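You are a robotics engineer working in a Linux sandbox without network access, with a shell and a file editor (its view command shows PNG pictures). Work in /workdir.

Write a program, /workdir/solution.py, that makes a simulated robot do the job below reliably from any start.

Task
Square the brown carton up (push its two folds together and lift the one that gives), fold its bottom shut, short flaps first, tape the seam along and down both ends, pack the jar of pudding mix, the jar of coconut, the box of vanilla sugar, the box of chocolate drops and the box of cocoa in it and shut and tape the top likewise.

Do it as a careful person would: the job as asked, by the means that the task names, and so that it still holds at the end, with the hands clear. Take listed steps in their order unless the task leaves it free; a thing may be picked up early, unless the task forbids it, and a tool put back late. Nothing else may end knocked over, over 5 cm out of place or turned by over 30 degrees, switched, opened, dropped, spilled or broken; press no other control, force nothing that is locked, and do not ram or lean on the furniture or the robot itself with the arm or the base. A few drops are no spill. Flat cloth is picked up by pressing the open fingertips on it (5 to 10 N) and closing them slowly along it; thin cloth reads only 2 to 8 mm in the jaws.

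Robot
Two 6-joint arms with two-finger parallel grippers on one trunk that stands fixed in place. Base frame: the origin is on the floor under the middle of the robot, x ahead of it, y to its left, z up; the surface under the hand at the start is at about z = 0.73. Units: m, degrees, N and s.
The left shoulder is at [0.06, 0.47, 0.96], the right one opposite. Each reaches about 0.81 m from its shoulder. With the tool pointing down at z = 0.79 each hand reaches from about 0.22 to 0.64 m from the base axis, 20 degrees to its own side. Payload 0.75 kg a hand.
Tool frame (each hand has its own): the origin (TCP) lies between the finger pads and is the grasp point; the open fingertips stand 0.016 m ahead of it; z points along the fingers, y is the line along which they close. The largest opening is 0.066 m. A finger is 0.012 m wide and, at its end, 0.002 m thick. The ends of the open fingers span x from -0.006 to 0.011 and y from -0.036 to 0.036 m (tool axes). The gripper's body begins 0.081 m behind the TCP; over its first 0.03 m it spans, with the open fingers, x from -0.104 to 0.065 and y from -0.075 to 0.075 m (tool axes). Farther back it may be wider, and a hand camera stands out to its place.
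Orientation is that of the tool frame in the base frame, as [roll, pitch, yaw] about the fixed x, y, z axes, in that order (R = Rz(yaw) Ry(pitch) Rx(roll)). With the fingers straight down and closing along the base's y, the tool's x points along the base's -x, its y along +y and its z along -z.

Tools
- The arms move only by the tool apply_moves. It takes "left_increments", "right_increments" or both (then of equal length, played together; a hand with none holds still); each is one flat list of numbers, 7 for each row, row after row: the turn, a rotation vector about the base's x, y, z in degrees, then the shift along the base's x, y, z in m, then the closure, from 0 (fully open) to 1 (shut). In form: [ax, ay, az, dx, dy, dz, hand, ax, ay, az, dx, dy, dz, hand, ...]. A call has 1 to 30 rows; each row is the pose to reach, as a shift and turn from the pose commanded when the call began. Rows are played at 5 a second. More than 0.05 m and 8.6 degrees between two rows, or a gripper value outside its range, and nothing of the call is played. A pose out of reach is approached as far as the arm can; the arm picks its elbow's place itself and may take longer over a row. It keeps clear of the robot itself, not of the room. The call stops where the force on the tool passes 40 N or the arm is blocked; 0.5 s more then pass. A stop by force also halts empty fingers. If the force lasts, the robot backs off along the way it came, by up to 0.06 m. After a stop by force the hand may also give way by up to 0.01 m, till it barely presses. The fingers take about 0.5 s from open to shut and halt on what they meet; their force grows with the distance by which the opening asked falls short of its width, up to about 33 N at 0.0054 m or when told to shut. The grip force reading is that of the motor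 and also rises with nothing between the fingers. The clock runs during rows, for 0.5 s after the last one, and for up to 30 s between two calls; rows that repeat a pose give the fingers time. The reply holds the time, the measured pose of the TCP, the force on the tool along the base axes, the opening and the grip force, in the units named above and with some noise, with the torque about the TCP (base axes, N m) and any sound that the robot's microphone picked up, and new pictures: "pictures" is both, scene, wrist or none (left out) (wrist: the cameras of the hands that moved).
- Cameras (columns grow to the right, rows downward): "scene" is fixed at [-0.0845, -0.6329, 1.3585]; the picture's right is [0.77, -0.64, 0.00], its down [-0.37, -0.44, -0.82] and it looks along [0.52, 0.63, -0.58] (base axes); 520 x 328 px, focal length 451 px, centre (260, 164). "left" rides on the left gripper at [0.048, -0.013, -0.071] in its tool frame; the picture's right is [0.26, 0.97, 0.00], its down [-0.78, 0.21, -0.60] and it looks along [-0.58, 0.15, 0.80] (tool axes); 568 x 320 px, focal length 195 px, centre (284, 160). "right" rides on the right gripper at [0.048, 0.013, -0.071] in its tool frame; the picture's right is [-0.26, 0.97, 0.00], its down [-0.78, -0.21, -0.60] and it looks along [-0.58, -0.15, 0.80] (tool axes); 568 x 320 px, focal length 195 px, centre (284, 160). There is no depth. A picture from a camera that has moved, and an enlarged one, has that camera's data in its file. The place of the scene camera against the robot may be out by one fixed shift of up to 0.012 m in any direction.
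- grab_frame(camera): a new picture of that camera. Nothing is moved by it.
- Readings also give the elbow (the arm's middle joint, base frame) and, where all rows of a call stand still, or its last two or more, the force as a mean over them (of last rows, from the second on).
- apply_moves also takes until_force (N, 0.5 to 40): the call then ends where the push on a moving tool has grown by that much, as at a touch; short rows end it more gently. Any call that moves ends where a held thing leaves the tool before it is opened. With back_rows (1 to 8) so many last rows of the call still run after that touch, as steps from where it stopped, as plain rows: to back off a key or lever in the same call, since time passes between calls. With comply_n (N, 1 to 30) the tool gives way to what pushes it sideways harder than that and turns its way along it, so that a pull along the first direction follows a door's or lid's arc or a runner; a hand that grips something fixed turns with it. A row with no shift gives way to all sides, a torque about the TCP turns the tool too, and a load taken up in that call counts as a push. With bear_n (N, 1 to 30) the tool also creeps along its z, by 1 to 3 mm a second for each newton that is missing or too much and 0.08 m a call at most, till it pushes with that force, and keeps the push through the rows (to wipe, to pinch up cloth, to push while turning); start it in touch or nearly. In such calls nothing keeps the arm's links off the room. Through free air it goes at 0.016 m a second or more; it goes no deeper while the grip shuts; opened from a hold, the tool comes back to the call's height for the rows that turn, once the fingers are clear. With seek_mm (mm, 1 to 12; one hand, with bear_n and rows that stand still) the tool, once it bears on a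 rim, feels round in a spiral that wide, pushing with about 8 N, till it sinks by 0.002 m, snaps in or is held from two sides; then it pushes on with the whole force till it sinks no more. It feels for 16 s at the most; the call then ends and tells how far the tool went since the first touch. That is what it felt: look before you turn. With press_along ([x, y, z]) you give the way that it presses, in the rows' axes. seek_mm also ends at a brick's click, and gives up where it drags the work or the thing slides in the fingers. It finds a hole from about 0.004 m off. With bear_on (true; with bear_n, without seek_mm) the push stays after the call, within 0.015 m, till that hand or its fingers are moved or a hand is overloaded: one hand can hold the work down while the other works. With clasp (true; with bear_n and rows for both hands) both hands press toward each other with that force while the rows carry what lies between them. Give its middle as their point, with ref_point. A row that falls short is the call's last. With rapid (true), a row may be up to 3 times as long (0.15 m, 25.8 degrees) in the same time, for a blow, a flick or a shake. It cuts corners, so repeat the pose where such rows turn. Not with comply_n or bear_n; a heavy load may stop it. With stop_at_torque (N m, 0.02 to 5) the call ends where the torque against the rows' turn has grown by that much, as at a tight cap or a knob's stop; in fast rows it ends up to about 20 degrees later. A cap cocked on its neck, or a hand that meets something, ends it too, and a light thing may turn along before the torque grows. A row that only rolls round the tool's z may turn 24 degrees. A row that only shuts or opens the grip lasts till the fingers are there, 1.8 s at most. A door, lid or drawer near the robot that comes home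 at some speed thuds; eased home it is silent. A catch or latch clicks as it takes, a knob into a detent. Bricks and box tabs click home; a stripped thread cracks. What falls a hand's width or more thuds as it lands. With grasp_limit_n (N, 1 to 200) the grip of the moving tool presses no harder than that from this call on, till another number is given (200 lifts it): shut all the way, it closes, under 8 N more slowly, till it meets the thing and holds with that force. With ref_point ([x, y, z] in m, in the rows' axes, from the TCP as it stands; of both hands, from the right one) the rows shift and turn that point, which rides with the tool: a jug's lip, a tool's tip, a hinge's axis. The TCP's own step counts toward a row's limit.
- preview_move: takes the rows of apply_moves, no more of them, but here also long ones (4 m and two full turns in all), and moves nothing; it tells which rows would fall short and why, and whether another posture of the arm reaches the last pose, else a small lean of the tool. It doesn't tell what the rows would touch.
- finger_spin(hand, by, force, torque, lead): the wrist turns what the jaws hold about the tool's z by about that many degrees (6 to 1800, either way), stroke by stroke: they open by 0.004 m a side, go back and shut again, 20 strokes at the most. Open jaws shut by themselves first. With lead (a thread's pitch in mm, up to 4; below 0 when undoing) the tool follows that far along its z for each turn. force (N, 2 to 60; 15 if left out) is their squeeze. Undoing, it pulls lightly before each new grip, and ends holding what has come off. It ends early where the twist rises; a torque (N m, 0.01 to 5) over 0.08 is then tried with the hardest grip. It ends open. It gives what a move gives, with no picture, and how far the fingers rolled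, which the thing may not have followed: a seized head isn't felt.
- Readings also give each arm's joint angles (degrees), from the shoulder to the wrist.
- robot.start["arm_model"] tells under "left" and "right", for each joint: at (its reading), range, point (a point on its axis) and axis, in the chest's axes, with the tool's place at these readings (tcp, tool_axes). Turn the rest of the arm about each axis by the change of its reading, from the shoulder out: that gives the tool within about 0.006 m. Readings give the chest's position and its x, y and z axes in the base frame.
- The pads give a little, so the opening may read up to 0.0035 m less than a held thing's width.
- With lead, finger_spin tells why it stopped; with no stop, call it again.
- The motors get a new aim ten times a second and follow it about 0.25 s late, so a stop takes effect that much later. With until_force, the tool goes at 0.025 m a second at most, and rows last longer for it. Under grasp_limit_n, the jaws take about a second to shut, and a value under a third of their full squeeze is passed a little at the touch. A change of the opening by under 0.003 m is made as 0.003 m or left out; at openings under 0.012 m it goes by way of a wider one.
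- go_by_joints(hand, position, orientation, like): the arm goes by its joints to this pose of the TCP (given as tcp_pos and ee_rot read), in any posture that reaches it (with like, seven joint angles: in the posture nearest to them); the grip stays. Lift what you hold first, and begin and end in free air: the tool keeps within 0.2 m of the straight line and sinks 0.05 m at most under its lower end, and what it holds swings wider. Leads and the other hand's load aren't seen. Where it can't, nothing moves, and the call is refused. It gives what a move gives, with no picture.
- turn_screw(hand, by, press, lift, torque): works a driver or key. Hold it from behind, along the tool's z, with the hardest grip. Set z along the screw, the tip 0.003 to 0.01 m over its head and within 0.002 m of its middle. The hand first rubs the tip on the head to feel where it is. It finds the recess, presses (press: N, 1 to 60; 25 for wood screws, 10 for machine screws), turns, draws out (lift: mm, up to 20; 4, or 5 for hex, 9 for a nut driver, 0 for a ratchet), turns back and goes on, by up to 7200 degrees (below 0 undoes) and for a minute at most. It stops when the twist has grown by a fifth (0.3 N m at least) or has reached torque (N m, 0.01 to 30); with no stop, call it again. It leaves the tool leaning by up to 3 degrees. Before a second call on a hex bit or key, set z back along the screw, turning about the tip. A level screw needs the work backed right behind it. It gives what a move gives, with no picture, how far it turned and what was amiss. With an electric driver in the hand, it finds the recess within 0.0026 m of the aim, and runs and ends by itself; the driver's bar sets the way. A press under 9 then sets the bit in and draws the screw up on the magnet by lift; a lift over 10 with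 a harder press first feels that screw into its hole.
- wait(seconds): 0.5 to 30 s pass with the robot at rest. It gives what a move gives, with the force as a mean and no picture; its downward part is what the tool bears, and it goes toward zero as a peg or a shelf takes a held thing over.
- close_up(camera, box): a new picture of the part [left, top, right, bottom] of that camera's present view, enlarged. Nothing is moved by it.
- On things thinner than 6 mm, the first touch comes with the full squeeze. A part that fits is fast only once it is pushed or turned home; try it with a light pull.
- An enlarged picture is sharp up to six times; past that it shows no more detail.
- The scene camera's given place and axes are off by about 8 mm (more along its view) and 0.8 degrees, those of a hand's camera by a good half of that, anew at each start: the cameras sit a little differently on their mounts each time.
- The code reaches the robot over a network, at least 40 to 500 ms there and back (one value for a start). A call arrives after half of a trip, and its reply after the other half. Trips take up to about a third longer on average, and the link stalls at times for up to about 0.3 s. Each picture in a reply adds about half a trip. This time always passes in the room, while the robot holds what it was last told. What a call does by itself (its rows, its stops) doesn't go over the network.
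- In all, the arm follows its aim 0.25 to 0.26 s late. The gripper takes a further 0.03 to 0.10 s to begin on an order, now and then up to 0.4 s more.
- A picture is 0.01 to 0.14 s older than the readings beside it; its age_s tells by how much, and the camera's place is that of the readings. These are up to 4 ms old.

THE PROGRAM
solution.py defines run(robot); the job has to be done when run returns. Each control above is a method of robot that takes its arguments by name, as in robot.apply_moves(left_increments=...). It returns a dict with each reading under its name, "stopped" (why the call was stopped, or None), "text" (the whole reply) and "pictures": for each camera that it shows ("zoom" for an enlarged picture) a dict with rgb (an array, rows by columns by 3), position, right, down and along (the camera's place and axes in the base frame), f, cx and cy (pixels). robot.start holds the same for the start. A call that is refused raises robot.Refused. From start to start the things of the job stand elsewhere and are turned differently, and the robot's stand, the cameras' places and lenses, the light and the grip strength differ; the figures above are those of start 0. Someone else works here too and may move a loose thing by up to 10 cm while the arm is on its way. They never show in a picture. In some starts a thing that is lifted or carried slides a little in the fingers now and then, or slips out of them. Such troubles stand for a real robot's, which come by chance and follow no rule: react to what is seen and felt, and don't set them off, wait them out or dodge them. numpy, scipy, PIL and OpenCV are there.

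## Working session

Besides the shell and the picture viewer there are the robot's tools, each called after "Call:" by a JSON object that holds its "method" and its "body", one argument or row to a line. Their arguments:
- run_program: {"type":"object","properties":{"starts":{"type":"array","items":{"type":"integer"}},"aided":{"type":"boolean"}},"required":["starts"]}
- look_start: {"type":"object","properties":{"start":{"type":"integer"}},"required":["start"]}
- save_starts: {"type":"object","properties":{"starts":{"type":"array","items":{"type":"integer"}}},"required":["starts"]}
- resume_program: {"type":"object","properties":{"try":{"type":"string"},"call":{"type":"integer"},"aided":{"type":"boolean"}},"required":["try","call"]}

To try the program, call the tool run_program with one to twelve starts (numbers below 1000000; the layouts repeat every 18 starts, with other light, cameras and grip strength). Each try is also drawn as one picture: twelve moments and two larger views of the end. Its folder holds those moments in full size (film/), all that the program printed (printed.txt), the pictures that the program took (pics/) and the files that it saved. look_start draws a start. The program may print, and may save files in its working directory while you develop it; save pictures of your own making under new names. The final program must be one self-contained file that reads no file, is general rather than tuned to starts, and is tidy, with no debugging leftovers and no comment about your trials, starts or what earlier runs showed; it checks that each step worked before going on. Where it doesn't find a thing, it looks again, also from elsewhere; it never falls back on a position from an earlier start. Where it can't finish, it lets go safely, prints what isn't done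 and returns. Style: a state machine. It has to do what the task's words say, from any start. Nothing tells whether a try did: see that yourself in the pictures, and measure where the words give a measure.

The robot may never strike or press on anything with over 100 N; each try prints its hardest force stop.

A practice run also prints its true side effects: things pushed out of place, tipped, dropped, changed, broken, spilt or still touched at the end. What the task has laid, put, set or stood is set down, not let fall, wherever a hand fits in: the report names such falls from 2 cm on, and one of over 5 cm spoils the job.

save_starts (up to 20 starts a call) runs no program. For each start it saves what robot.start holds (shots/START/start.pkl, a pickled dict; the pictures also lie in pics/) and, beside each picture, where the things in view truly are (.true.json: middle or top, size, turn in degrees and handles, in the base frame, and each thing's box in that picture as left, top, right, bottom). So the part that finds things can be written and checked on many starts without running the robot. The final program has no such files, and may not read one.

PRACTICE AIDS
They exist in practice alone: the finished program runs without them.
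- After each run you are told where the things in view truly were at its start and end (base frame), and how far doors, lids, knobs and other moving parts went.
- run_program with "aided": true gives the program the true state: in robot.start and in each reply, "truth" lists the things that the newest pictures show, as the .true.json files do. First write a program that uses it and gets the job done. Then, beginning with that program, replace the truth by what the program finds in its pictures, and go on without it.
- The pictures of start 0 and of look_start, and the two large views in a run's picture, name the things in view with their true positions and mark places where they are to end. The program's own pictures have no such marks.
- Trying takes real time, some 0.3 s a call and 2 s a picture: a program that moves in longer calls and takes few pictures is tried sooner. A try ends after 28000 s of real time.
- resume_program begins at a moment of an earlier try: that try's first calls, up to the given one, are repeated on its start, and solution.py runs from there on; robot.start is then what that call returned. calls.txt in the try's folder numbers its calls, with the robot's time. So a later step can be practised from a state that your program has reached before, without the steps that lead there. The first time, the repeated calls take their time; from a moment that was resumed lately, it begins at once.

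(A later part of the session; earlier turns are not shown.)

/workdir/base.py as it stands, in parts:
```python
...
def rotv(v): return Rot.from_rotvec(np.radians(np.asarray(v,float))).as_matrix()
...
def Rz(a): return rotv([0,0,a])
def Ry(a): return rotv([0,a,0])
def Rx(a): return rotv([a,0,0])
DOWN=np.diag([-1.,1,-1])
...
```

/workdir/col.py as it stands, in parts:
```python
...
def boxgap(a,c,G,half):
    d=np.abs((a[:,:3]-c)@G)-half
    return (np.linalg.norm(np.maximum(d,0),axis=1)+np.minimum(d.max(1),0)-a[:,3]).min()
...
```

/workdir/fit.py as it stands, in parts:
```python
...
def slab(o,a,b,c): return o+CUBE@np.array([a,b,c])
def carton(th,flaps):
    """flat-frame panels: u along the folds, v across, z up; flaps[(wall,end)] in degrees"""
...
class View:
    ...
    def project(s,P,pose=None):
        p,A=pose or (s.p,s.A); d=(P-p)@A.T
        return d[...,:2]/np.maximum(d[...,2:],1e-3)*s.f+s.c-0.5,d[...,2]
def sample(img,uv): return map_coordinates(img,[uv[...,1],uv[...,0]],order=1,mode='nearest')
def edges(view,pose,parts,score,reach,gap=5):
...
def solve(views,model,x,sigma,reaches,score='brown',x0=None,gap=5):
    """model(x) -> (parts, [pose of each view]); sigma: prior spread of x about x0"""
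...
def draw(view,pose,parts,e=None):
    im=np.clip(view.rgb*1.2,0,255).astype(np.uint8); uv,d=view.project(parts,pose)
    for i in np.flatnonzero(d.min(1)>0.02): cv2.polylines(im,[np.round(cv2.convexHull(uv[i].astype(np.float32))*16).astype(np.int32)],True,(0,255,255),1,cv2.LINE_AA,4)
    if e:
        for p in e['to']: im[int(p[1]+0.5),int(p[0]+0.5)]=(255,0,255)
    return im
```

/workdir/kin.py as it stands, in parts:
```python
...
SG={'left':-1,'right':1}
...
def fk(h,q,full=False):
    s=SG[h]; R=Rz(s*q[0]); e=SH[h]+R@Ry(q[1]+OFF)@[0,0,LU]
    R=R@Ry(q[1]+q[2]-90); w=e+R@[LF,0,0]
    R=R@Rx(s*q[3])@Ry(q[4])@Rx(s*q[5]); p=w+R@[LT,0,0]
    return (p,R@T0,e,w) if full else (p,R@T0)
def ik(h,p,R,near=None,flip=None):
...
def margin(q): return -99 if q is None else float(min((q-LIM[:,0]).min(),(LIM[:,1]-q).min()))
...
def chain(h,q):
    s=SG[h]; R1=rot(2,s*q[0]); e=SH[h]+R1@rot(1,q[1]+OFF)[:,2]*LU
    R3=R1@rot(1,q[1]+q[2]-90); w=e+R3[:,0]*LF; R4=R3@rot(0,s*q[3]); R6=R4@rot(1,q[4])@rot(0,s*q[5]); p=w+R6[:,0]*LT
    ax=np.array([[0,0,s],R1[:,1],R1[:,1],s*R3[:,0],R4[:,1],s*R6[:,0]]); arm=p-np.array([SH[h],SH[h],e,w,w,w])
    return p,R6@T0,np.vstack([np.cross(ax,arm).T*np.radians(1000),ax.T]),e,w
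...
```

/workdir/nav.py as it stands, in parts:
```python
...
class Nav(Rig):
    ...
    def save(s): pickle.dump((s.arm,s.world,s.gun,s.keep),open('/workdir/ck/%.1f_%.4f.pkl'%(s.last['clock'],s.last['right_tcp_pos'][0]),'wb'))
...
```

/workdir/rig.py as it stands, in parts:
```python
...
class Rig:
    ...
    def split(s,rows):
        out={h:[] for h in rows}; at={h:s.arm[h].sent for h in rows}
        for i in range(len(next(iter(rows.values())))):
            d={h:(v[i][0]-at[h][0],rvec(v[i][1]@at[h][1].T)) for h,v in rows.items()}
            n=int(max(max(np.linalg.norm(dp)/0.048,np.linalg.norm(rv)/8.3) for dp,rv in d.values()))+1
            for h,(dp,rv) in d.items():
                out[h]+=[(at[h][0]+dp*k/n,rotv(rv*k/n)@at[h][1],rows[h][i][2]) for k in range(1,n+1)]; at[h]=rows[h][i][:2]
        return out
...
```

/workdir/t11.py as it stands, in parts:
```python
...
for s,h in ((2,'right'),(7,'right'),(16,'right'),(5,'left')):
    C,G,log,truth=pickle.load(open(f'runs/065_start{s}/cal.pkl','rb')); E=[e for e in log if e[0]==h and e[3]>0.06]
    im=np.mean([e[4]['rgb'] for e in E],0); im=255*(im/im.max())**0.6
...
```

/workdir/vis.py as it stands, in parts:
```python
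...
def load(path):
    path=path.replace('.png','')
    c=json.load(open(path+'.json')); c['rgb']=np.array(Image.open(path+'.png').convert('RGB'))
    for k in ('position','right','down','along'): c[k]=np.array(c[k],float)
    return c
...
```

View /workdir/view/m.png

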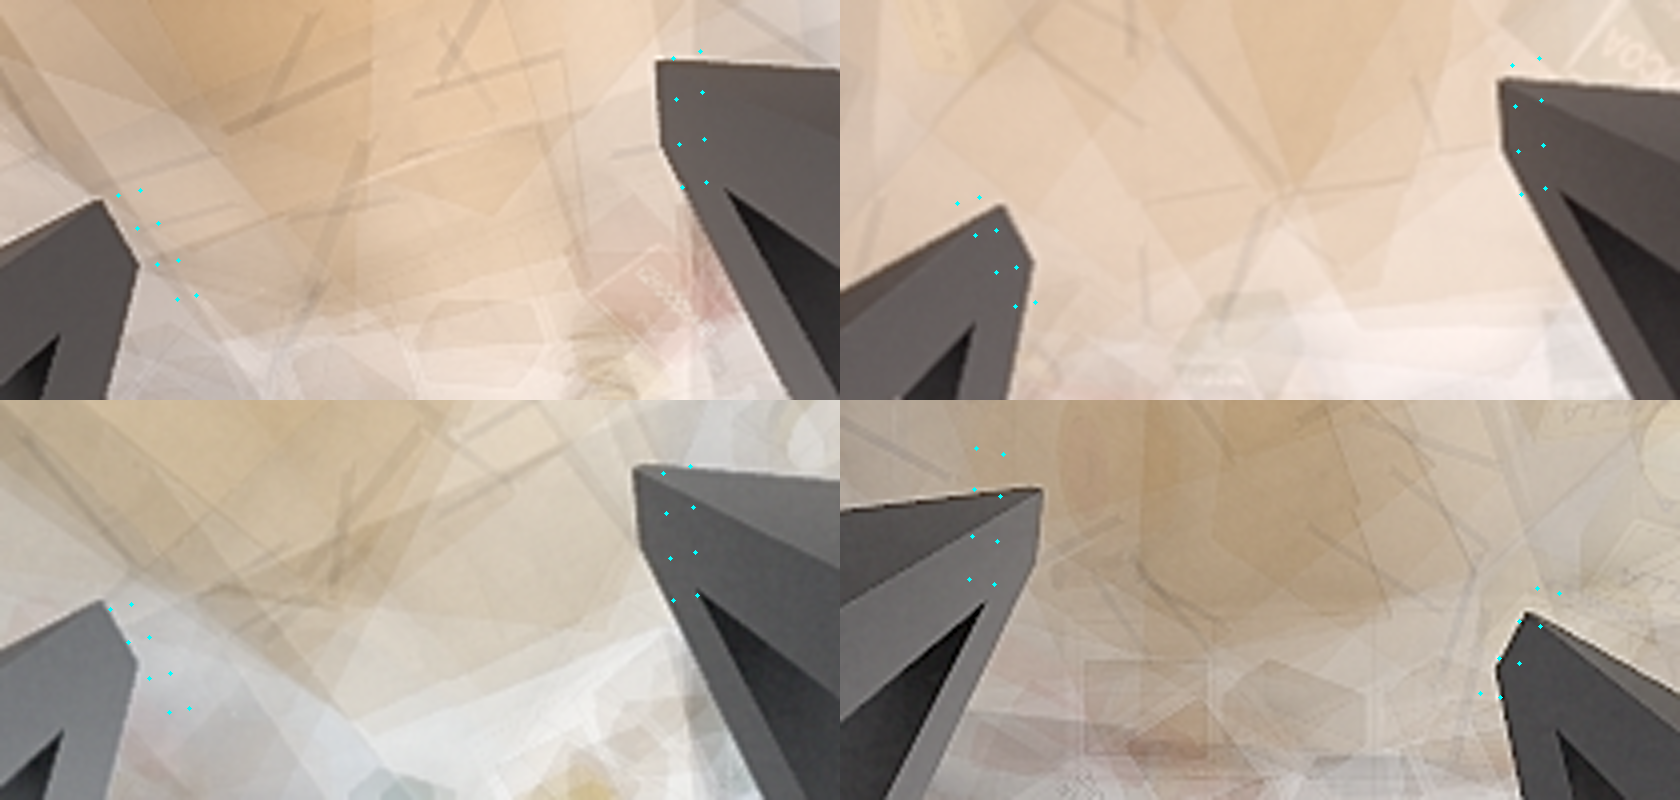

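```bash
cd /workdir; cat > t12.py <<'E'
import pickle,time,sys,copy
from fit import *
from PIL import Image
def corrected(v,x):
    p,R=chain(v.cam,v.q+x[:6])[:2]; pn,Rn=v.nom
    return p+R@(CAM[v.cam]+x[6:9]), AX[v.cam]@rotv(x[9:12]).T@R.T
np.set_printoptions(precision=1)
A=[]; AX={}; acc={L:[] for L in SG}; accp={L:[] for L in SG}
for s in (2,5,7,8,10,13,14,16):
    C,G,log,truth=pickle.load(open(f'runs/065_start{s}/cal.pkl','rb')); parts=C+carton(2,{})@G.T
    for h in SG:
        V=[]; W=[]; ops=[]
        for e in log:
            if e[0]!=h: continue
            v=View(h,e[4],e[3]); v.q=np.array([e[2][0],e[2][1],*e[2][3:]]); v.nom=fk(h,v.q); V.append(v); acc[h].append(v.A@v.nom[1]); accp[h].append((v.p-v.nom[0])@v.nom[1])
            if e[3]>0.06: W.append(v.rgb.mean(2)); ops.append(e[3])
        g=np.mean(W,0); f=copy.copy(V[0]); f.blind=np.ones_like(f.blind); f.blind[70:200,150:420]=0
        fg=np.percentile(g[100:200,150:420],20); bg=np.median(g[90:170,250:320]); f.dark=np.clip((bg-g)/(bg-fg)*1.6-0.4,0,1)
        A.append(dict(s=s,h=h,V=V,parts=parts,f=f,op=np.mean(ops),x=np.zeros(12)))
for h in SG:
    U,_,Vt=np.linalg.svd(np.mean(acc[h],0)); AX[h]=U@Vt; CAM[h]=np.mean(accp[h],0); print(h,AX[h].round(4).tolist(),CAM[h].round(5).tolist(),np.std(acc[h],0).max())
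def fingers(g,op):
    x0,a,t,b,c,y0=g[:6]/1000
    return np.array([[[x0+sx*w,sg*(op/2+y0+k*th),z] for z,w,th in((0.016,a,t),(-0.024,b,c)) for sx in(-1,1) for k in(0,1)] for sg in(-1,1)])
SIG=np.array([1,0.5,0.5,2.5,2,2]+[0.004]*3+[0.45]*3); g=np.array([0.5,5.5,1,10,12,0,0.]); GS=np.array([3,2,1,5,5,1,1.]); g0=g.copy()
for a in A: a['x']=solve(a['V'],lambda x:(a['parts'],[corrected(v,x) for v in a['V']]),np.zeros(12),SIG,[40,25,15,8,5],gap=10)[0]
fp=lambda a,x:(CAM[a['h']]+x[6:9],AX[a['h']]@rotv(x[9:12]).T)
for reach in (12,8,5,3,3,3):
    n=12*len(A)+len(g); N=np.zeros((n,n)); B=np.zeros(n); out=[]
    for i,a in enumerate(A):
        E=[edges(v,corrected(v,a['x']),a['parts'],v.brown,4,10) for v in a['V']]; ef=edges(a['f'],fp(a,a['x']),fingers(g,a['op']),a['f'].dark,reach,3)
        def res(y):
            x,gg=y[:12],y[12:]; one=lambda v,p,P,e:((v.project(P.reshape(-1,3)[e['a']]*(1-e['t'])+P.reshape(-1,3)[e['b']]*e['t'],p)[0]-e['to'])*e['n']).sum(1)
            return np.concatenate([one(v,corrected(v,x),a['parts'],e)+gg[6] for v,e in zip(a['V'],E)]+[one(a['f'],fp(a,x),fingers(gg,a['op']),ef)])
        y=np.r_[a['x'],g]; sg=np.r_[SIG,GS]; r=res(y); J=np.array([(res(y+d*0.01)-r)/0.01 for d in np.diag(sg)]).T; m=len(ef['a'])
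        sc=np.r_[np.full(len(r)-m,1.0),np.full(m,max(0.7,reach/4))]; w=1/(1+(r/sc)**2)/(3*sc)**2; k=np.r_[np.arange(12)+12*i,np.arange(n-len(g),n)]
        N[np.ix_(k,k)]+=J.T@(J*w[:,None]); B[k]-=J.T@(w*r); out.append((np.median(np.abs(r[:-m])),np.median(np.abs(r[-m:])),m,ef))
    sg=np.r_[np.tile(SIG,len(A)),GS]; y=np.r_[np.concatenate([a['x'] for a in A]),g]; dy=np.linalg.solve(N+np.eye(n),B-(y-np.r_[np.zeros(n-len(g)),g0])/sg)*sg; y+=dy
    for i,a in enumerate(A): a['x']=y[12*i:12*i+12]
    g=y[-len(g):]; print(reach,g.round(2).tolist())
for a,o in zip(A,out): print(a['s'],a['h'][0],a['x'][:6],a['x'][6:9]*1000,a['x'][9:],round(o[0],2),round(o[1],2),o[2],round(a['op'],4))
X=np.array([a['x'] for a in A])*([1]*6+[1000]*3+[1]*3); print('mean',X.mean(0),'sd',X.std(0)); print(np.corrcoef(X.T)[:9,:9])
ims=[]
for a,o in list(zip(A,out))[:8]:
    f=a['f']; f.rgb=np.repeat((1-f.dark)[...,None]*200,3,2); ims.append(cv2.resize(draw(f,fp(a,a['x']),fingers(g,a['op']),o[3])[70:200,150:420],None,fx=1.5,fy=1.5))
Image.fromarray(np.vstack([np.hstack(ims[:4]),np.hstack(ims[4:])])).save('view/m.png')
pickle.dump({(a['s'],a['h']):a['x'] for a in A},open('calx.pkl','wb'))
E
python t12.py
```

```text
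left [[0.2567, 0.9665, 0.0004], [-0.7748, 0.206, -0.5977], [-0.5778, 0.1532, 0.8017]] [0.04813, -0.01282, -0.07116] 0.002604367516591927
right [[-0.2563, 0.9666, -0.0003], [-0.7749, -0.2057, -0.5977], [-0.5778, -0.1529, 0.8017]] [0.04835, 0.01292, -0.07028] 0.0024371653526391577
12 [2.35, 5.47, 1.3, 12.02, 14.94, 0.62, -0.27]
8 [2.85, 5.27, 0.79, 12.43, 18.41, 0.62, -0.39]
5 [2.97, 5.14, 0.57, 12.61, 19.26, 0.6, -0.45]
3 [3.08, 5.07, 0.3, 12.77, 18.87, 0.56, -0.48]
3 [3.11, 5.02, 0.31, 12.83, 18.65, 0.54, -0.49]
3 [3.13, 5.0, 0.3, 12.88, 18.47, 0.53, -0.5]
2 l [-1.8 -0.3  0.1  5.   0.4 -1. ] [ 0.9  0.4 -4.8] [ 0.  -0.2 -0.2] 0.62 0.18 111 0.0659
2 r [-0.4  0.2 -0.2  1.   0.1  1. ] [-5.4  2.7  2.8] [ 0.3  0.4 -0.1] 0.58 0.3 115 0.0658
5 l [ 0.6  0.5 -0.5 -2.6  0.5 -0.5] [ 1.8 -3.6 -4.2] [-0.   0.1 -0.1] 0.64 0.31 109 0.066
5 r [ 0.  -0.4  0.5  2.2 -2.2  0.8] [ 7.   0.3 -3.5] [-0.3  0.   0.2] 0.61 0.26 105 0.0659
7 l [-0.2 -0.2 -0.   2.5 -3.1  0.3] [ 3.1  2.5 -6.1] [-0.1 -0.3 -0.2] 0.78 0.32 101 0.0658
7 r [-1.1 -0.3  0.4  3.3 -1.   1.5] [ 0.9  0.1 -8.3] [-0.3  0.8  0.1] 0.6 0.15 109 0.0659
8 l [ 1.4 -0.2  0.4 -2.4 -2.7 -1.8] [ 4.6  0.7 -4.1] [ 0.2 -0.1  0.2] 0.61 0.2 105 0.066
8 r [ 0.  -0.1  0.2  0.3 -0.8  0.3] [ 1.2  3.1 -4.7] [ 0.1  0.1 -0.4] 0.52 0.25 110 0.0659
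10 l [-1.7 -0.2  0.2  3.3  1.7  1.8] [-1.6  2.8  5.6] [-0.1 -0.3 -0.3] 0.71 0.17 86 0.0658
10 r [ 0.8  0.1 -0.   0.1 -1.9 -1.4] [ 7.8 -3.3 -5.3] [-0.4 -0.4 -0.2] 0.77 0.2 109 0.0658
13 l [ 0.3  0.   0.5  0.6 -3.2 -0.2] [-2.8  0.8  1.4] [-0.3 -0.3 -0.3] 0.87 0.43 109 0.0659
13 r [ 0.3  0.1 -0.4  0.5 -0.4 -3. ] [-5.2 -5.9 -2.6] [ 0.5 -0.2  0.1] 0.67 0.19 117 0.0658
14 l [ 1.   0.7 -0.6 -3.7  1.1 -3.1] [-1.8  0.5  3.8] [ 0.3  0.4 -0.4] 0.6 0.47 113 0.0659
14 r [-1.3  0.4 -0.6  2.9  1.1 -1.3] [-0.7  2.1 -1.2] [ 0.1 -0.4 -0.5] 0.68 0.44 112 0.0659
16 l [ 0.3  0.2  0.2 -1.5 -0.3 -0.7] [ 4.4  0.8 -4.7] [ 0.6 -0.2 -0. ] 0.59 0.2 102 0.066
16 r [ 0.4 -0.1  0.4  0.5 -2.4  2.5] [-2.9  4.7 -2.7] [ 0.1  0.2 -0. ] 0.59 0.24 110 0.066
mean [-0.1  0.   0.   0.7 -0.8 -0.3  0.7  0.5 -2.4  0.  -0.  -0.1] sd [0.9 0.3 0.4 2.4 1.5 1.6 3.8 2.7 3.8 0.3 0.3 0.2]
[[ 1.   0.3 -0.  -0.9 -0.5 -0.4  0.2 -0.3 -0.1]
 [ 0.3  1.  -0.8 -0.6  0.5 -0.5 -0.3 -0.2  0.4]
 [-0.  -0.8  1.   0.3 -0.6  0.6  0.3  0.4 -0.3]
 [-0.9 -0.6  0.3  1.   0.   0.5 -0.1  0.3 -0.1]
 [-0.5  0.5 -0.6  0.   1.  -0.2 -0.3 -0.1  0.4]
 [-0.4 -0.5  0.6  0.5 -0.2  1.  -0.   0.6 -0. ]
 [ 0.2 -0.3  0.3 -0.1 -0.3 -0.   1.  -0.1 -0.6]
 [-0.3 -0.2  0.4  0.3 -0.1  0.6 -0.1  1.   0.3]
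 [-0.1  0.4 -0.3 -0.1  0.4 -0.  -0.6  0.3  1. ]]
```

View /workdir/view/m.png

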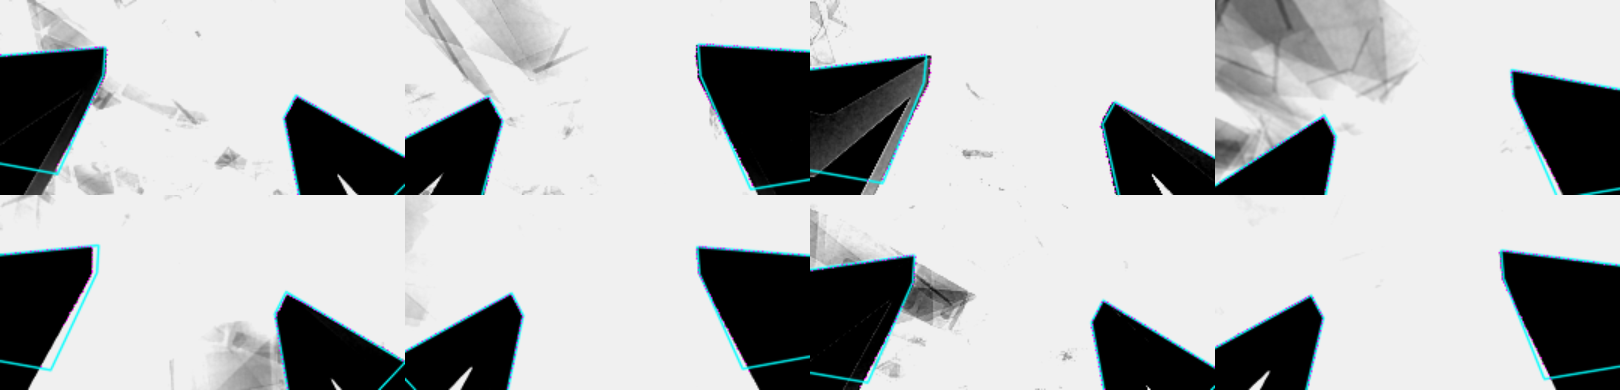

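```bash
cd /workdir
cat > t13.py <<'E'
import pickle,time,sys,copy
from fit import *
from PIL import Image
X=pickle.load(open('calx.pkl','rb'))
def corrected(v,x):
    p,R=chain(v.cam,v.q+x[:6])[:2]; pn,Rn=v.nom; Q=R@Rn.T
    return p+Q@(v.p-pn)+R@x[6:9], v.A@Rn@rotv(x[9:12]).T@R.T
GUN={2:(0.504,-0.481,10),5:(0.461,-0.517,8),7:(0.558,-0.69,13),8:(0.436,-0.532,-9),10:(0.426,-0.463,10),13:(0.446,-0.644,-1),14:(0.404,-0.681,10),16:(0.554,-0.537,3)}
im=np.zeros((700,1000,3),np.uint8); col={'carton':(200,120,40),'jar':(255,255,255),'vanilla':(255,255,0),'chocolate':(255,0,0),'cocoa':(0,255,0),'handle':(255,0,255),'roll':(0,160,255),'table':(120,120,120),'wood':(0,255,255)}
rng=np.random.default_rng(0); crops=[]
for s in GUN:
    C,G,log,truth=pickle.load(open(f'runs/065_start{s}/cal.pkl','rb')); S=[]; g=lambda n,a,b,z:np.c_[rng.uniform(-a,a,n),rng.uniform(-b,b,n),np.full(n,z)]
    S.append(('carton',C+(g(25,0.11,0.17,0.008)-[0,0.075,0])@G.T)); S.append(('table',C+(g(6,0.01,0.15,0)+[0.15,-0.075,0])@G.T)); S.append(('wood',g(10,0.1,0.03,0.73)+[0.5,0.56,0]))
    Gg=Rz(GUN[s][2]); o=np.array([*GUN[s][:2],0.759]); S.append(('handle',o+(g(12,0.05,0.006,0.012)+[-0.09,-0.0176,0])@Gg.T)); S.append(('roll',o+np.array([[0.033+0.045*cs(a),0.01+0.045*sn(a),0.024] for a in range(0,360,30)])@Gg.T))
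    for t in truth:
        for k in ('jar','vanilla','chocolate','cocoa'):
            if k in t['name']: S.append((k,t['centre']+g(10,t['size'][0]*0.3,t['size'][1]*0.3,t['size'][2]/2)@Rz(t['yaw']).T))
    for e in log[:-1]:
        v=View(e[0],e[4],e[3]); v.q=np.array([e[2][0],e[2][1],*e[2][3:]]); v.nom=fk(v.cam,v.q); pose=corrected(v,X[s,v.cam])
        for k,P in S:
            uv,d=v.project(P,pose); ok=(d>0.05)&(d<0.4)&((uv>3)&(uv<[564,316])).all(1)&(sample(v.blind,uv)==0)
            for a,b in zip(sample(v.l1,uv[ok]),sample(v.l2,uv[ok])): cv2.circle(im,(int(330+a*300),int(600-b*300)),1,col[k],-1)
            if k=='jar' and ok.all() and d.mean()<0.3:
                u,w=uv.mean(0).astype(int); c=cv2.getRectSubPix(e[4]['rgb'],(90,90),(float(u),float(w))); crops.append(c)
for a in np.arange(-1,2.1,0.5): cv2.line(im,(int(330+a*300),0),(int(330+a*300),700),(60,60,60)); cv2.line(im,(0,int(600-a*300)),(1000,int(600-a*300)),(60,60,60)); cv2.putText(im,str(a),(int(330+a*300),690),0,0.4,(255,255,255)); cv2.putText(im,str(a),(0,int(600-a*300)),0,0.4,(255,255,255))
crops=crops[::max(1,len(crops)//42)][:42]; M=np.vstack([np.hstack(crops[i:i+6]) for i in range(0,42,6)]); M=np.vstack([M,np.zeros((70,540,3),np.uint8)])
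Image.fromarray(np.hstack([im,M])).save('view/m.png')
E
python t13.py
```

```text
Traceback (most recent call last):
  File "/workdir/t13.py", line 26, in <module>
    crops=crops[::max(1,len(crops)//42)][:42]; M=np.vstack([np.hstack(crops[i:i+6]) for i in range(0,42,6)]); M=np.vstack([M,np.zeros((70,540,3),np.uint8)])
                                                            ~~~~~~~~~^^^^^^^^^^^^^^
ValueError: need at least one array to concatenate
```

View /workdir/view/m.png

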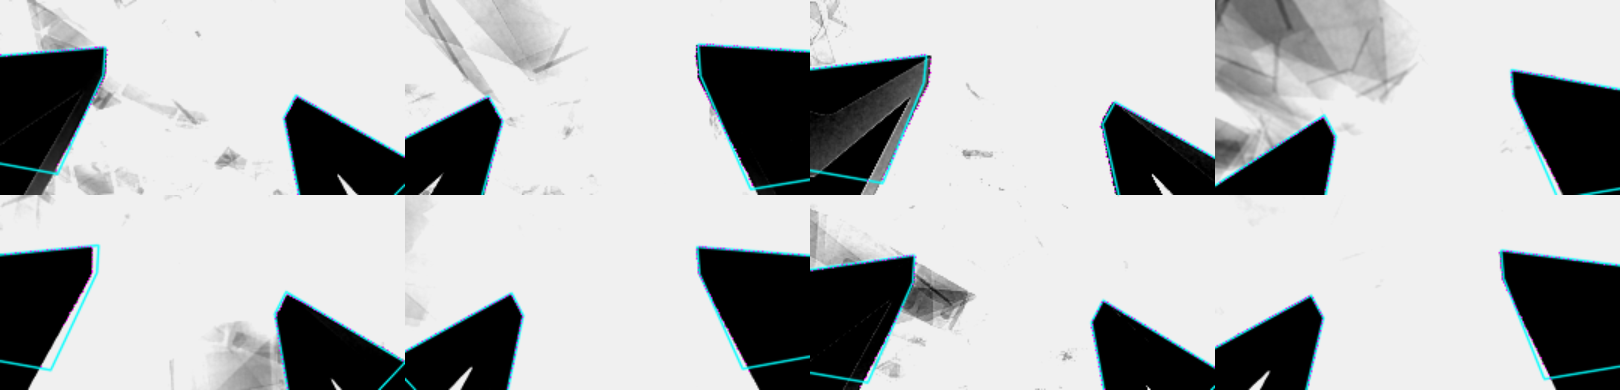

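```bash
cd /workdir; sed -i 's/d.mean()<0.3/d.mean()<0.4/; s/^crops=crops\[::max(1,len(crops)\/\/42)\]\[:42\];/crops=(crops[::max(1,len(crops)\/\/42)]+[crops[0]*0]*42)[:42];/' t13.py; python t13.py
```

```text
(no output)
```

View /workdir/view/m.png

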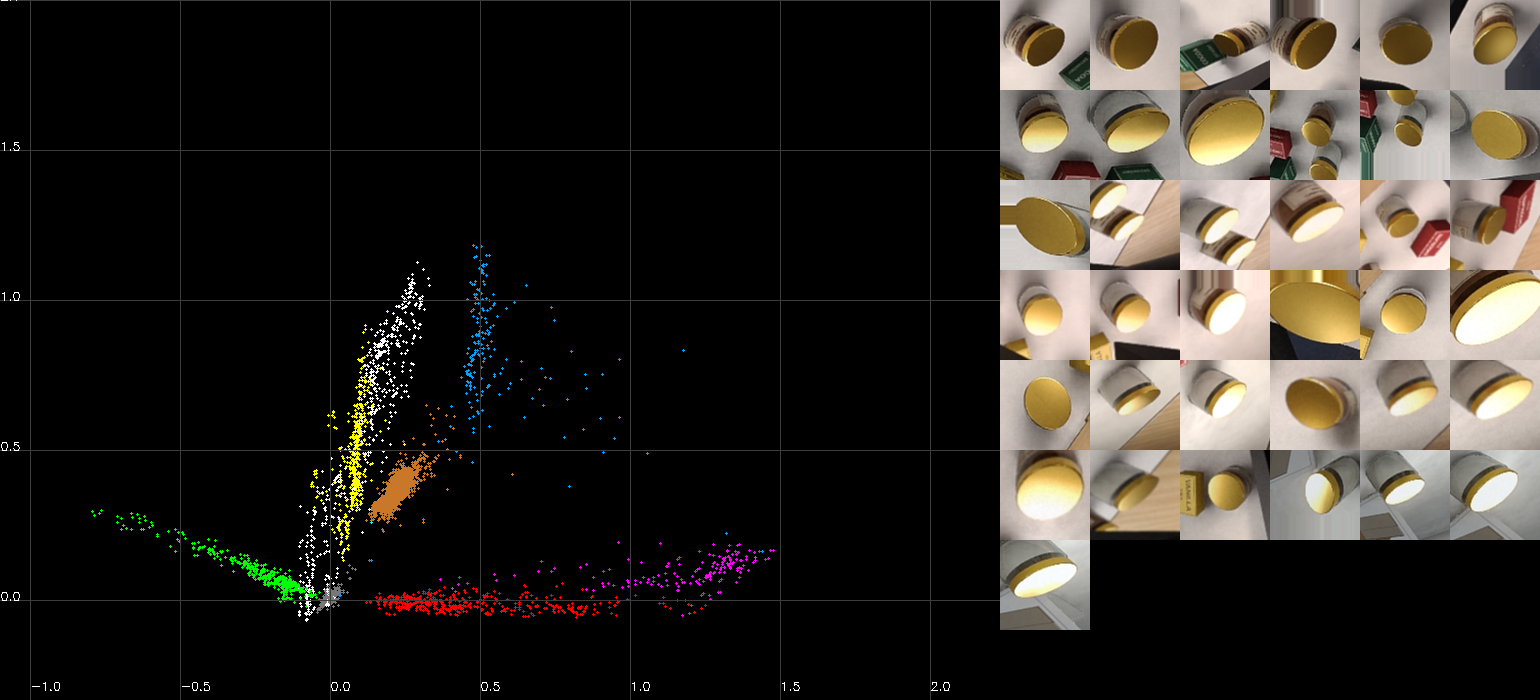

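```bash
cd /workdir; cat > t14.py <<'E'
from lay import truth
from col import *
import re,glob
for s in range(18):
    T=truth(s); line=f'{s:2d} z{min(t["foot_top_z"][0] for t in T.values() if "foot_top_z" in t)}'
    for k,t in T.items():
        if not k.startswith(('jar','box')): continue
        p=np.array(t['centre']); p[2]=0.73+t['size'][2]-0.005; best={}
        for h in SG:
            yaws=range(0,360,15) if 'jar' in k else t['yaw']+np.array([0,180,90,270] if 'cocoa' in k else [0,180])
            c=[(abs(a)/2+abs(b)*2,a,b) for y in yaws for a in range(-50,51,10) for b in range(-25,26,5) if all((q:=ik(h,p+Z*d,Rz(y)@Ry(a)@Rx(b)@DOWN,flip=0)) is not None and margin(q)>5 and q[2]>33 for d in(0,0.08))]
            best[h]=min(c)[1:] if c else None
        if best['left']!=(0,0): line+=f' | {k.split()[2][:4]} {p[:2]} L{best["left"]} R{best["right"]}'
    print(line, len([k for k in T if k.startswith(('jar','box'))]))
E
python t14.py
```

```text
 0 z0.73 | choc [0.613 0.134] L(-20, 0) RNone | coco [ 0.597 -0.011] L(-50, 0) R(-50, 0) 5
 1 z0.73 | pudd [0.57  0.091] L(-20, 0) RNone | vani [ 0.553 -0.076] LNone R(-20, -10) 5
 2 z0.73 | vani [0.673 0.207] L(0, -25) RNone 5
 3 z0.73 | pudd [0.489 0.02 ] L(-20, 0) R(-20, 0) | choc [0.548 0.14 ] L(-10, 0) RNone 5
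 4 z0.73 | choc [0.465 0.025] L(-10, 0) R(-30, 0) | coco [0.558 0.048] L(-30, 0) R(-50, -20) 5
 5 z0.73 5
 6 z0.73 | choc [0.633 0.156] L(-30, 0) RNone 5
 7 z0.73 | pudd [0.548 0.126] L(-10, 0) RNone | vani [ 0.618 -0.118] LNone R(-20, 20) | coco [ 0.375 -0.092] L(-30, 0) R(0, 0) 5
 8 z0.73 | coco [0.552 0.012] L(-30, 0) R(-40, 0) 5
 9 z0.73 | vani [0.616 0.265] L(-10, 0) RNone | choc [0.614 0.135] L(-30, 0) RNone 5
10 z0.73 5
11 z0.73 | coco [0.547 0.086] L(-20, 0) RNone 5
12 z0.73 | vani [ 0.569 -0.057] LNone R(-10, 20) | choc [0.565 0.143] L(-10, 0) RNone 5
13 z0.73 | choc [0.446 0.015] L(-10, 0) R(-20, 0) 5
14 z0.73 | choc [ 0.535 -0.139] LNone R(0, 0) | coco [0.517 0.082] L(-10, 0) R(-50, 10) 5
15 z0.73 | choc [0.631 0.171] L(-10, -15) RNone 5
16 z0.73 | coco [0.593 0.09 ] L(-20, 0) RNone 5
17 z0.73 5
```

```bash
cd /workdir; cat > t15.py <<'E'
import pickle
from fit import *
from PIL import Image
X=pickle.load(open('calx.pkl','rb'))
def corrected(v,x):
    p,R=chain(v.cam,v.q+x[:6])[:2]; pn,Rn=v.nom; Q=R@Rn.T
    return p+Q@(v.p-pn)+R@x[6:9], v.A@Rn@rotv(x[9:12]).T@R.T
GUN={2:(0.504,-0.481,10),5:(0.461,-0.517,8),7:(0.558,-0.69,13),8:(0.436,-0.532,-9),10:(0.426,-0.463,10),13:(0.446,-0.644,-1),14:(0.404,-0.681,10),16:(0.554,-0.537,3)}
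def cyl(c,r,z0,z1): return np.array([[c[0]+r*cs(a),c[1]+r*sn(a),z] for a in range(0,360,15) for z in(z0,z1)])
P=[slab(np.array([-0.1535,-0.0286,-0.014]),[0.1285,0,0],[0,0.022,0],[0,0,0.028]),cyl((0.033,0.01),0.053,-0.024,0.024),cyl((0.141,-0.05),0.0125,-0.024,0.024)]
C=[]
for s in GUN:
    _,_,log,truth=pickle.load(open(f'runs/065_start{s}/cal.pkl','rb')); Gg=Rz(GUN[s][2]); o=np.array([*GUN[s][:2],0.759])
    for e in log[:-1]:
        v=View(e[0],e[4],e[3]); v.q=np.array([e[2][0],e[2][1],*e[2][3:]]); v.nom=fk(v.cam,v.q); pose=corrected(v,X[s,v.cam])
        uv,d=v.project(o+np.vstack(P)@Gg.T,pose); ok=(d>0.05)&((uv>3)&(uv<[564,316])).all(1)&(sample(v.blind,uv)==0)
        if ok.mean()>0.85:
            m=(uv.min(0)+uv.max(0))/2; im=cv2.resize(np.clip(cv2.getRectSubPix(e[4]['rgb'],(180,110),tuple(map(float,m)))*1.5,0,255).astype(np.uint8),None,fx=3,fy=3,interpolation=cv2.INTER_CUBIC)
            for p in P: cv2.polylines(im,[np.round(cv2.convexHull(((v.project(o+p@Gg.T,pose)[0]-m+[89.5,54.5]+0.5)*3-0.5).astype(np.float32))).astype(np.int32)],True,(0,255,255),1)
            C.append((np.ptp(uv,axis=0).prod(),len(C),im))
C=[c[2] for c in sorted(C)[::-1][:6]]; print(len(C))
Image.fromarray(np.vstack([np.hstack(C[:3]),np.hstack(C[3:])])).save('view/m.png')
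E
python t15.py
```

```text
6
```

View /workdir/view/m.png

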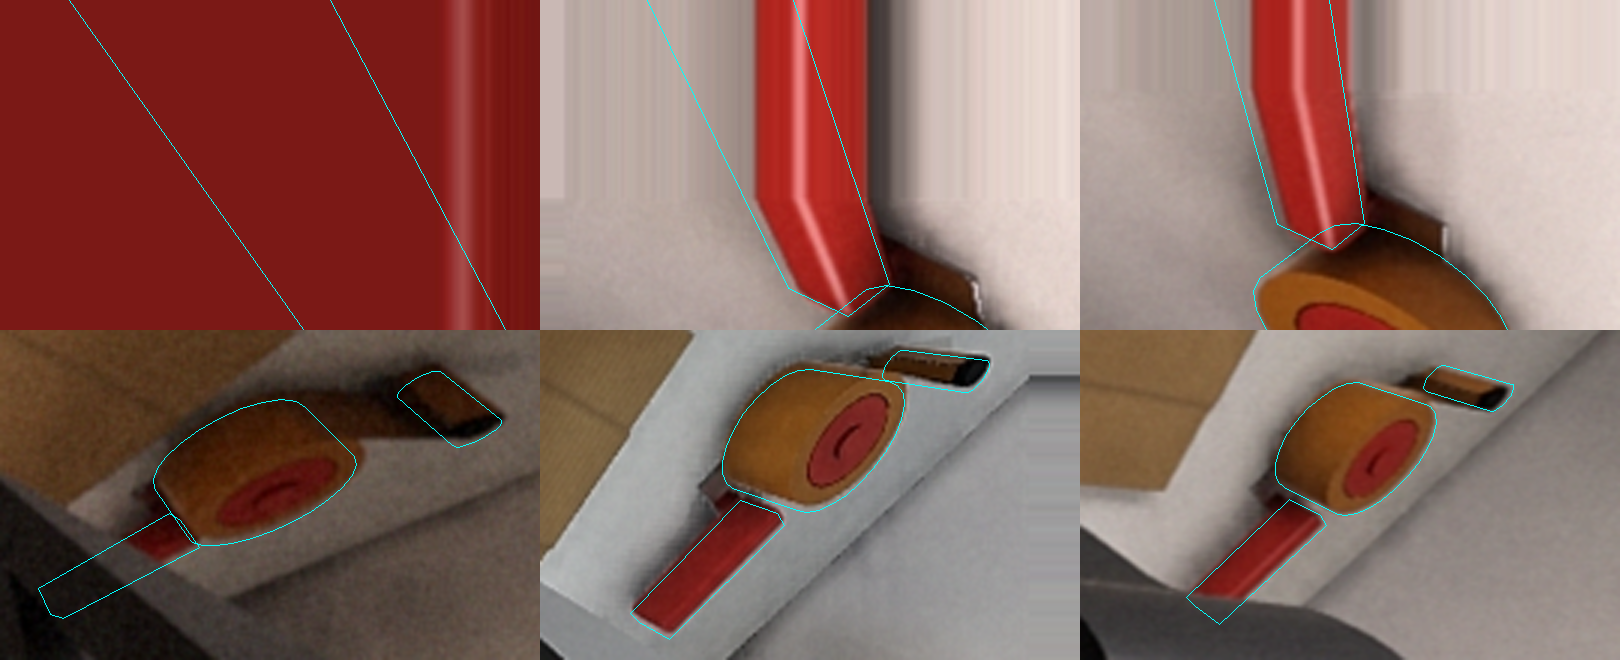

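```bash
cd /workdir; cat > t16.py <<'E'
from col import *
import itertools
def _hand(op):
    s=[]
    for zz in np.arange(0.012,-0.08,-0.008):
        w=min(0.002+(0.016-zz)*0.4,0.036)
        for sg in (-1,1): s.append([0.003,sg*(op/2+w/2),zz,max(w/2,0.005)])
    for y in np.linspace(-0.06,0.06,7):
        for x in (-0.012,0.012): s.append([x,y,-0.096,0.017])
    for x,zz in ((-0.05,-0.115),(-0.068,-0.105),(-0.087,-0.105),(-0.08,-0.125)):
        for y in (-0.008,0.008): s.append([x,y,zz,0.02])
    for y in (-0.013,0.013): s+=[[0.05,y,-0.078,0.017],[0.04,y,-0.098,0.02]]
    for zz in (-0.13,-0.16,-0.2): s.append([0,0,zz,0.04])
    return np.array(s)
def walls(fl,fs):
    B=[]
    for sg in(-1,1):
        for e,d,w,H,f in((np.array([0,sg,0.]),0.0767,0.11,0.103,fl),(np.array([sg,0,0.]),0.1117,0.075,0.0995,fs)):
            al=np.cross(e,Z); B.append((e*d+Z*H/2,np.column_stack([al,e,Z]),np.array([w,0.002,H/2])))
            u=Z*cs(f)+e*sn(f); B.append((e*d+Z*H+u*0.0375,np.column_stack([al,np.cross(u,al),u]),np.array([w,0.002,0.0375])))
    return B
for fl,fs in((0,0),(15,0),(25,0),(35,0),(50,0)):
    B=walls(fl,fs); line=f'{fl} {fs}'
    for name,a,n,zt,op in(('low',0.044,-0.032,0.027,0.053),('jar',0.06,0.033,0.051,0.062),('cocoa',0,0.033,0.047,0.054)):
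        H=_hand(op); res=[]
        for ph in (0,5,10,15,20):
            best=(-1,)
            for flip,ps in itertools.product((0,180),range(-30,31,5)):
                R=Rx(np.sign(n)*ph)@Ry(ps)@Rz(flip)@DOWN; p=np.array([a,n,zt])-R@[0.003,0,0.016]; A=np.c_[p+H[:,:3]@R.T,H[:,3]]
                best=max(best,(round(1000*min(boxgap(A,*b) for b in B)),-abs(ps),flip,ps))
            res.append(f'{ph}:{best[0]}({best[2]},{best[3]})')
        line+=f' | {name} '+' '.join(res)
    print(line)
E
python t16.py
```

```text
Traceback (most recent call last):
  File "/workdir/t16.py", line 31, in <module>
    res.append(f'{ph}:{best[0]}({best[2]},{best[3]})')
                                 ~~~~^^^
IndexError: tuple index out of range
```

```bash
cd /workdir; sed -i 's/best=(-1,)/best=(-999,)/' t16.py; python t16.py
```

```text
0 0 | low 0:-20(180,0) 5:-13(180,-20) 10:-14(180,0) 15:-3(180,0) 20:-2(0,-30) | jar 0:-15(180,0) 5:-17(180,0) 10:-15(180,0) 15:-5(180,-10) 20:-1(180,-30) | cocoa 0:-19(180,0) 5:-13(180,0) 10:-15(180,0) 15:-4(180,0) 20:-3(180,20)
15 0 | low 0:-17(180,0) 5:-14(180,0) 10:-3(180,0) 15:6(180,-5) 20:-2(0,-30) | jar 0:-18(180,-15) 5:-9(180,-5) 10:-1(180,-10) 15:3(180,-10) 20:5(180,-25) | cocoa 0:-17(180,-15) 5:-9(180,0) 10:1(180,5) 15:7(180,5) 20:3(180,5)
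25 0 | low 0:-18(180,0) 5:-9(180,0) 10:-1(180,0) 15:6(180,-5) 20:-2(180,-25) | jar 0:-12(180,-5) 5:-7(180,-5) 10:-1(180,-10) 15:3(180,-10) 20:7(180,-15) | cocoa 0:-10(180,0) 5:-4(180,0) 10:2(180,5) 15:7(180,5) 20:7(180,5)
35 0 | low 0:-16(180,0) 5:-9(180,0) 10:-1(180,0) 15:6(180,-5) 20:-2(180,0) | jar 0:-12(180,-5) 5:-7(180,-5) 10:-1(180,-10) 15:3(180,-10) 20:7(180,-15) | cocoa 0:-10(180,0) 5:-3(180,0) 10:2(180,5) 15:7(180,5) 20:9(180,5)
50 0 | low 0:-16(180,0) 5:-9(180,0) 10:-1(180,0) 15:6(180,-5) 20:-2(180,0) | jar 0:-12(180,-5) 5:-6(180,-5) 10:-1(180,-10) 15:3(180,-10) 20:7(180,-15) | cocoa 0:-10(180,0) 5:-3(180,0) 10:2(180,5) 15:7(180,5) 20:11(180,5)
```

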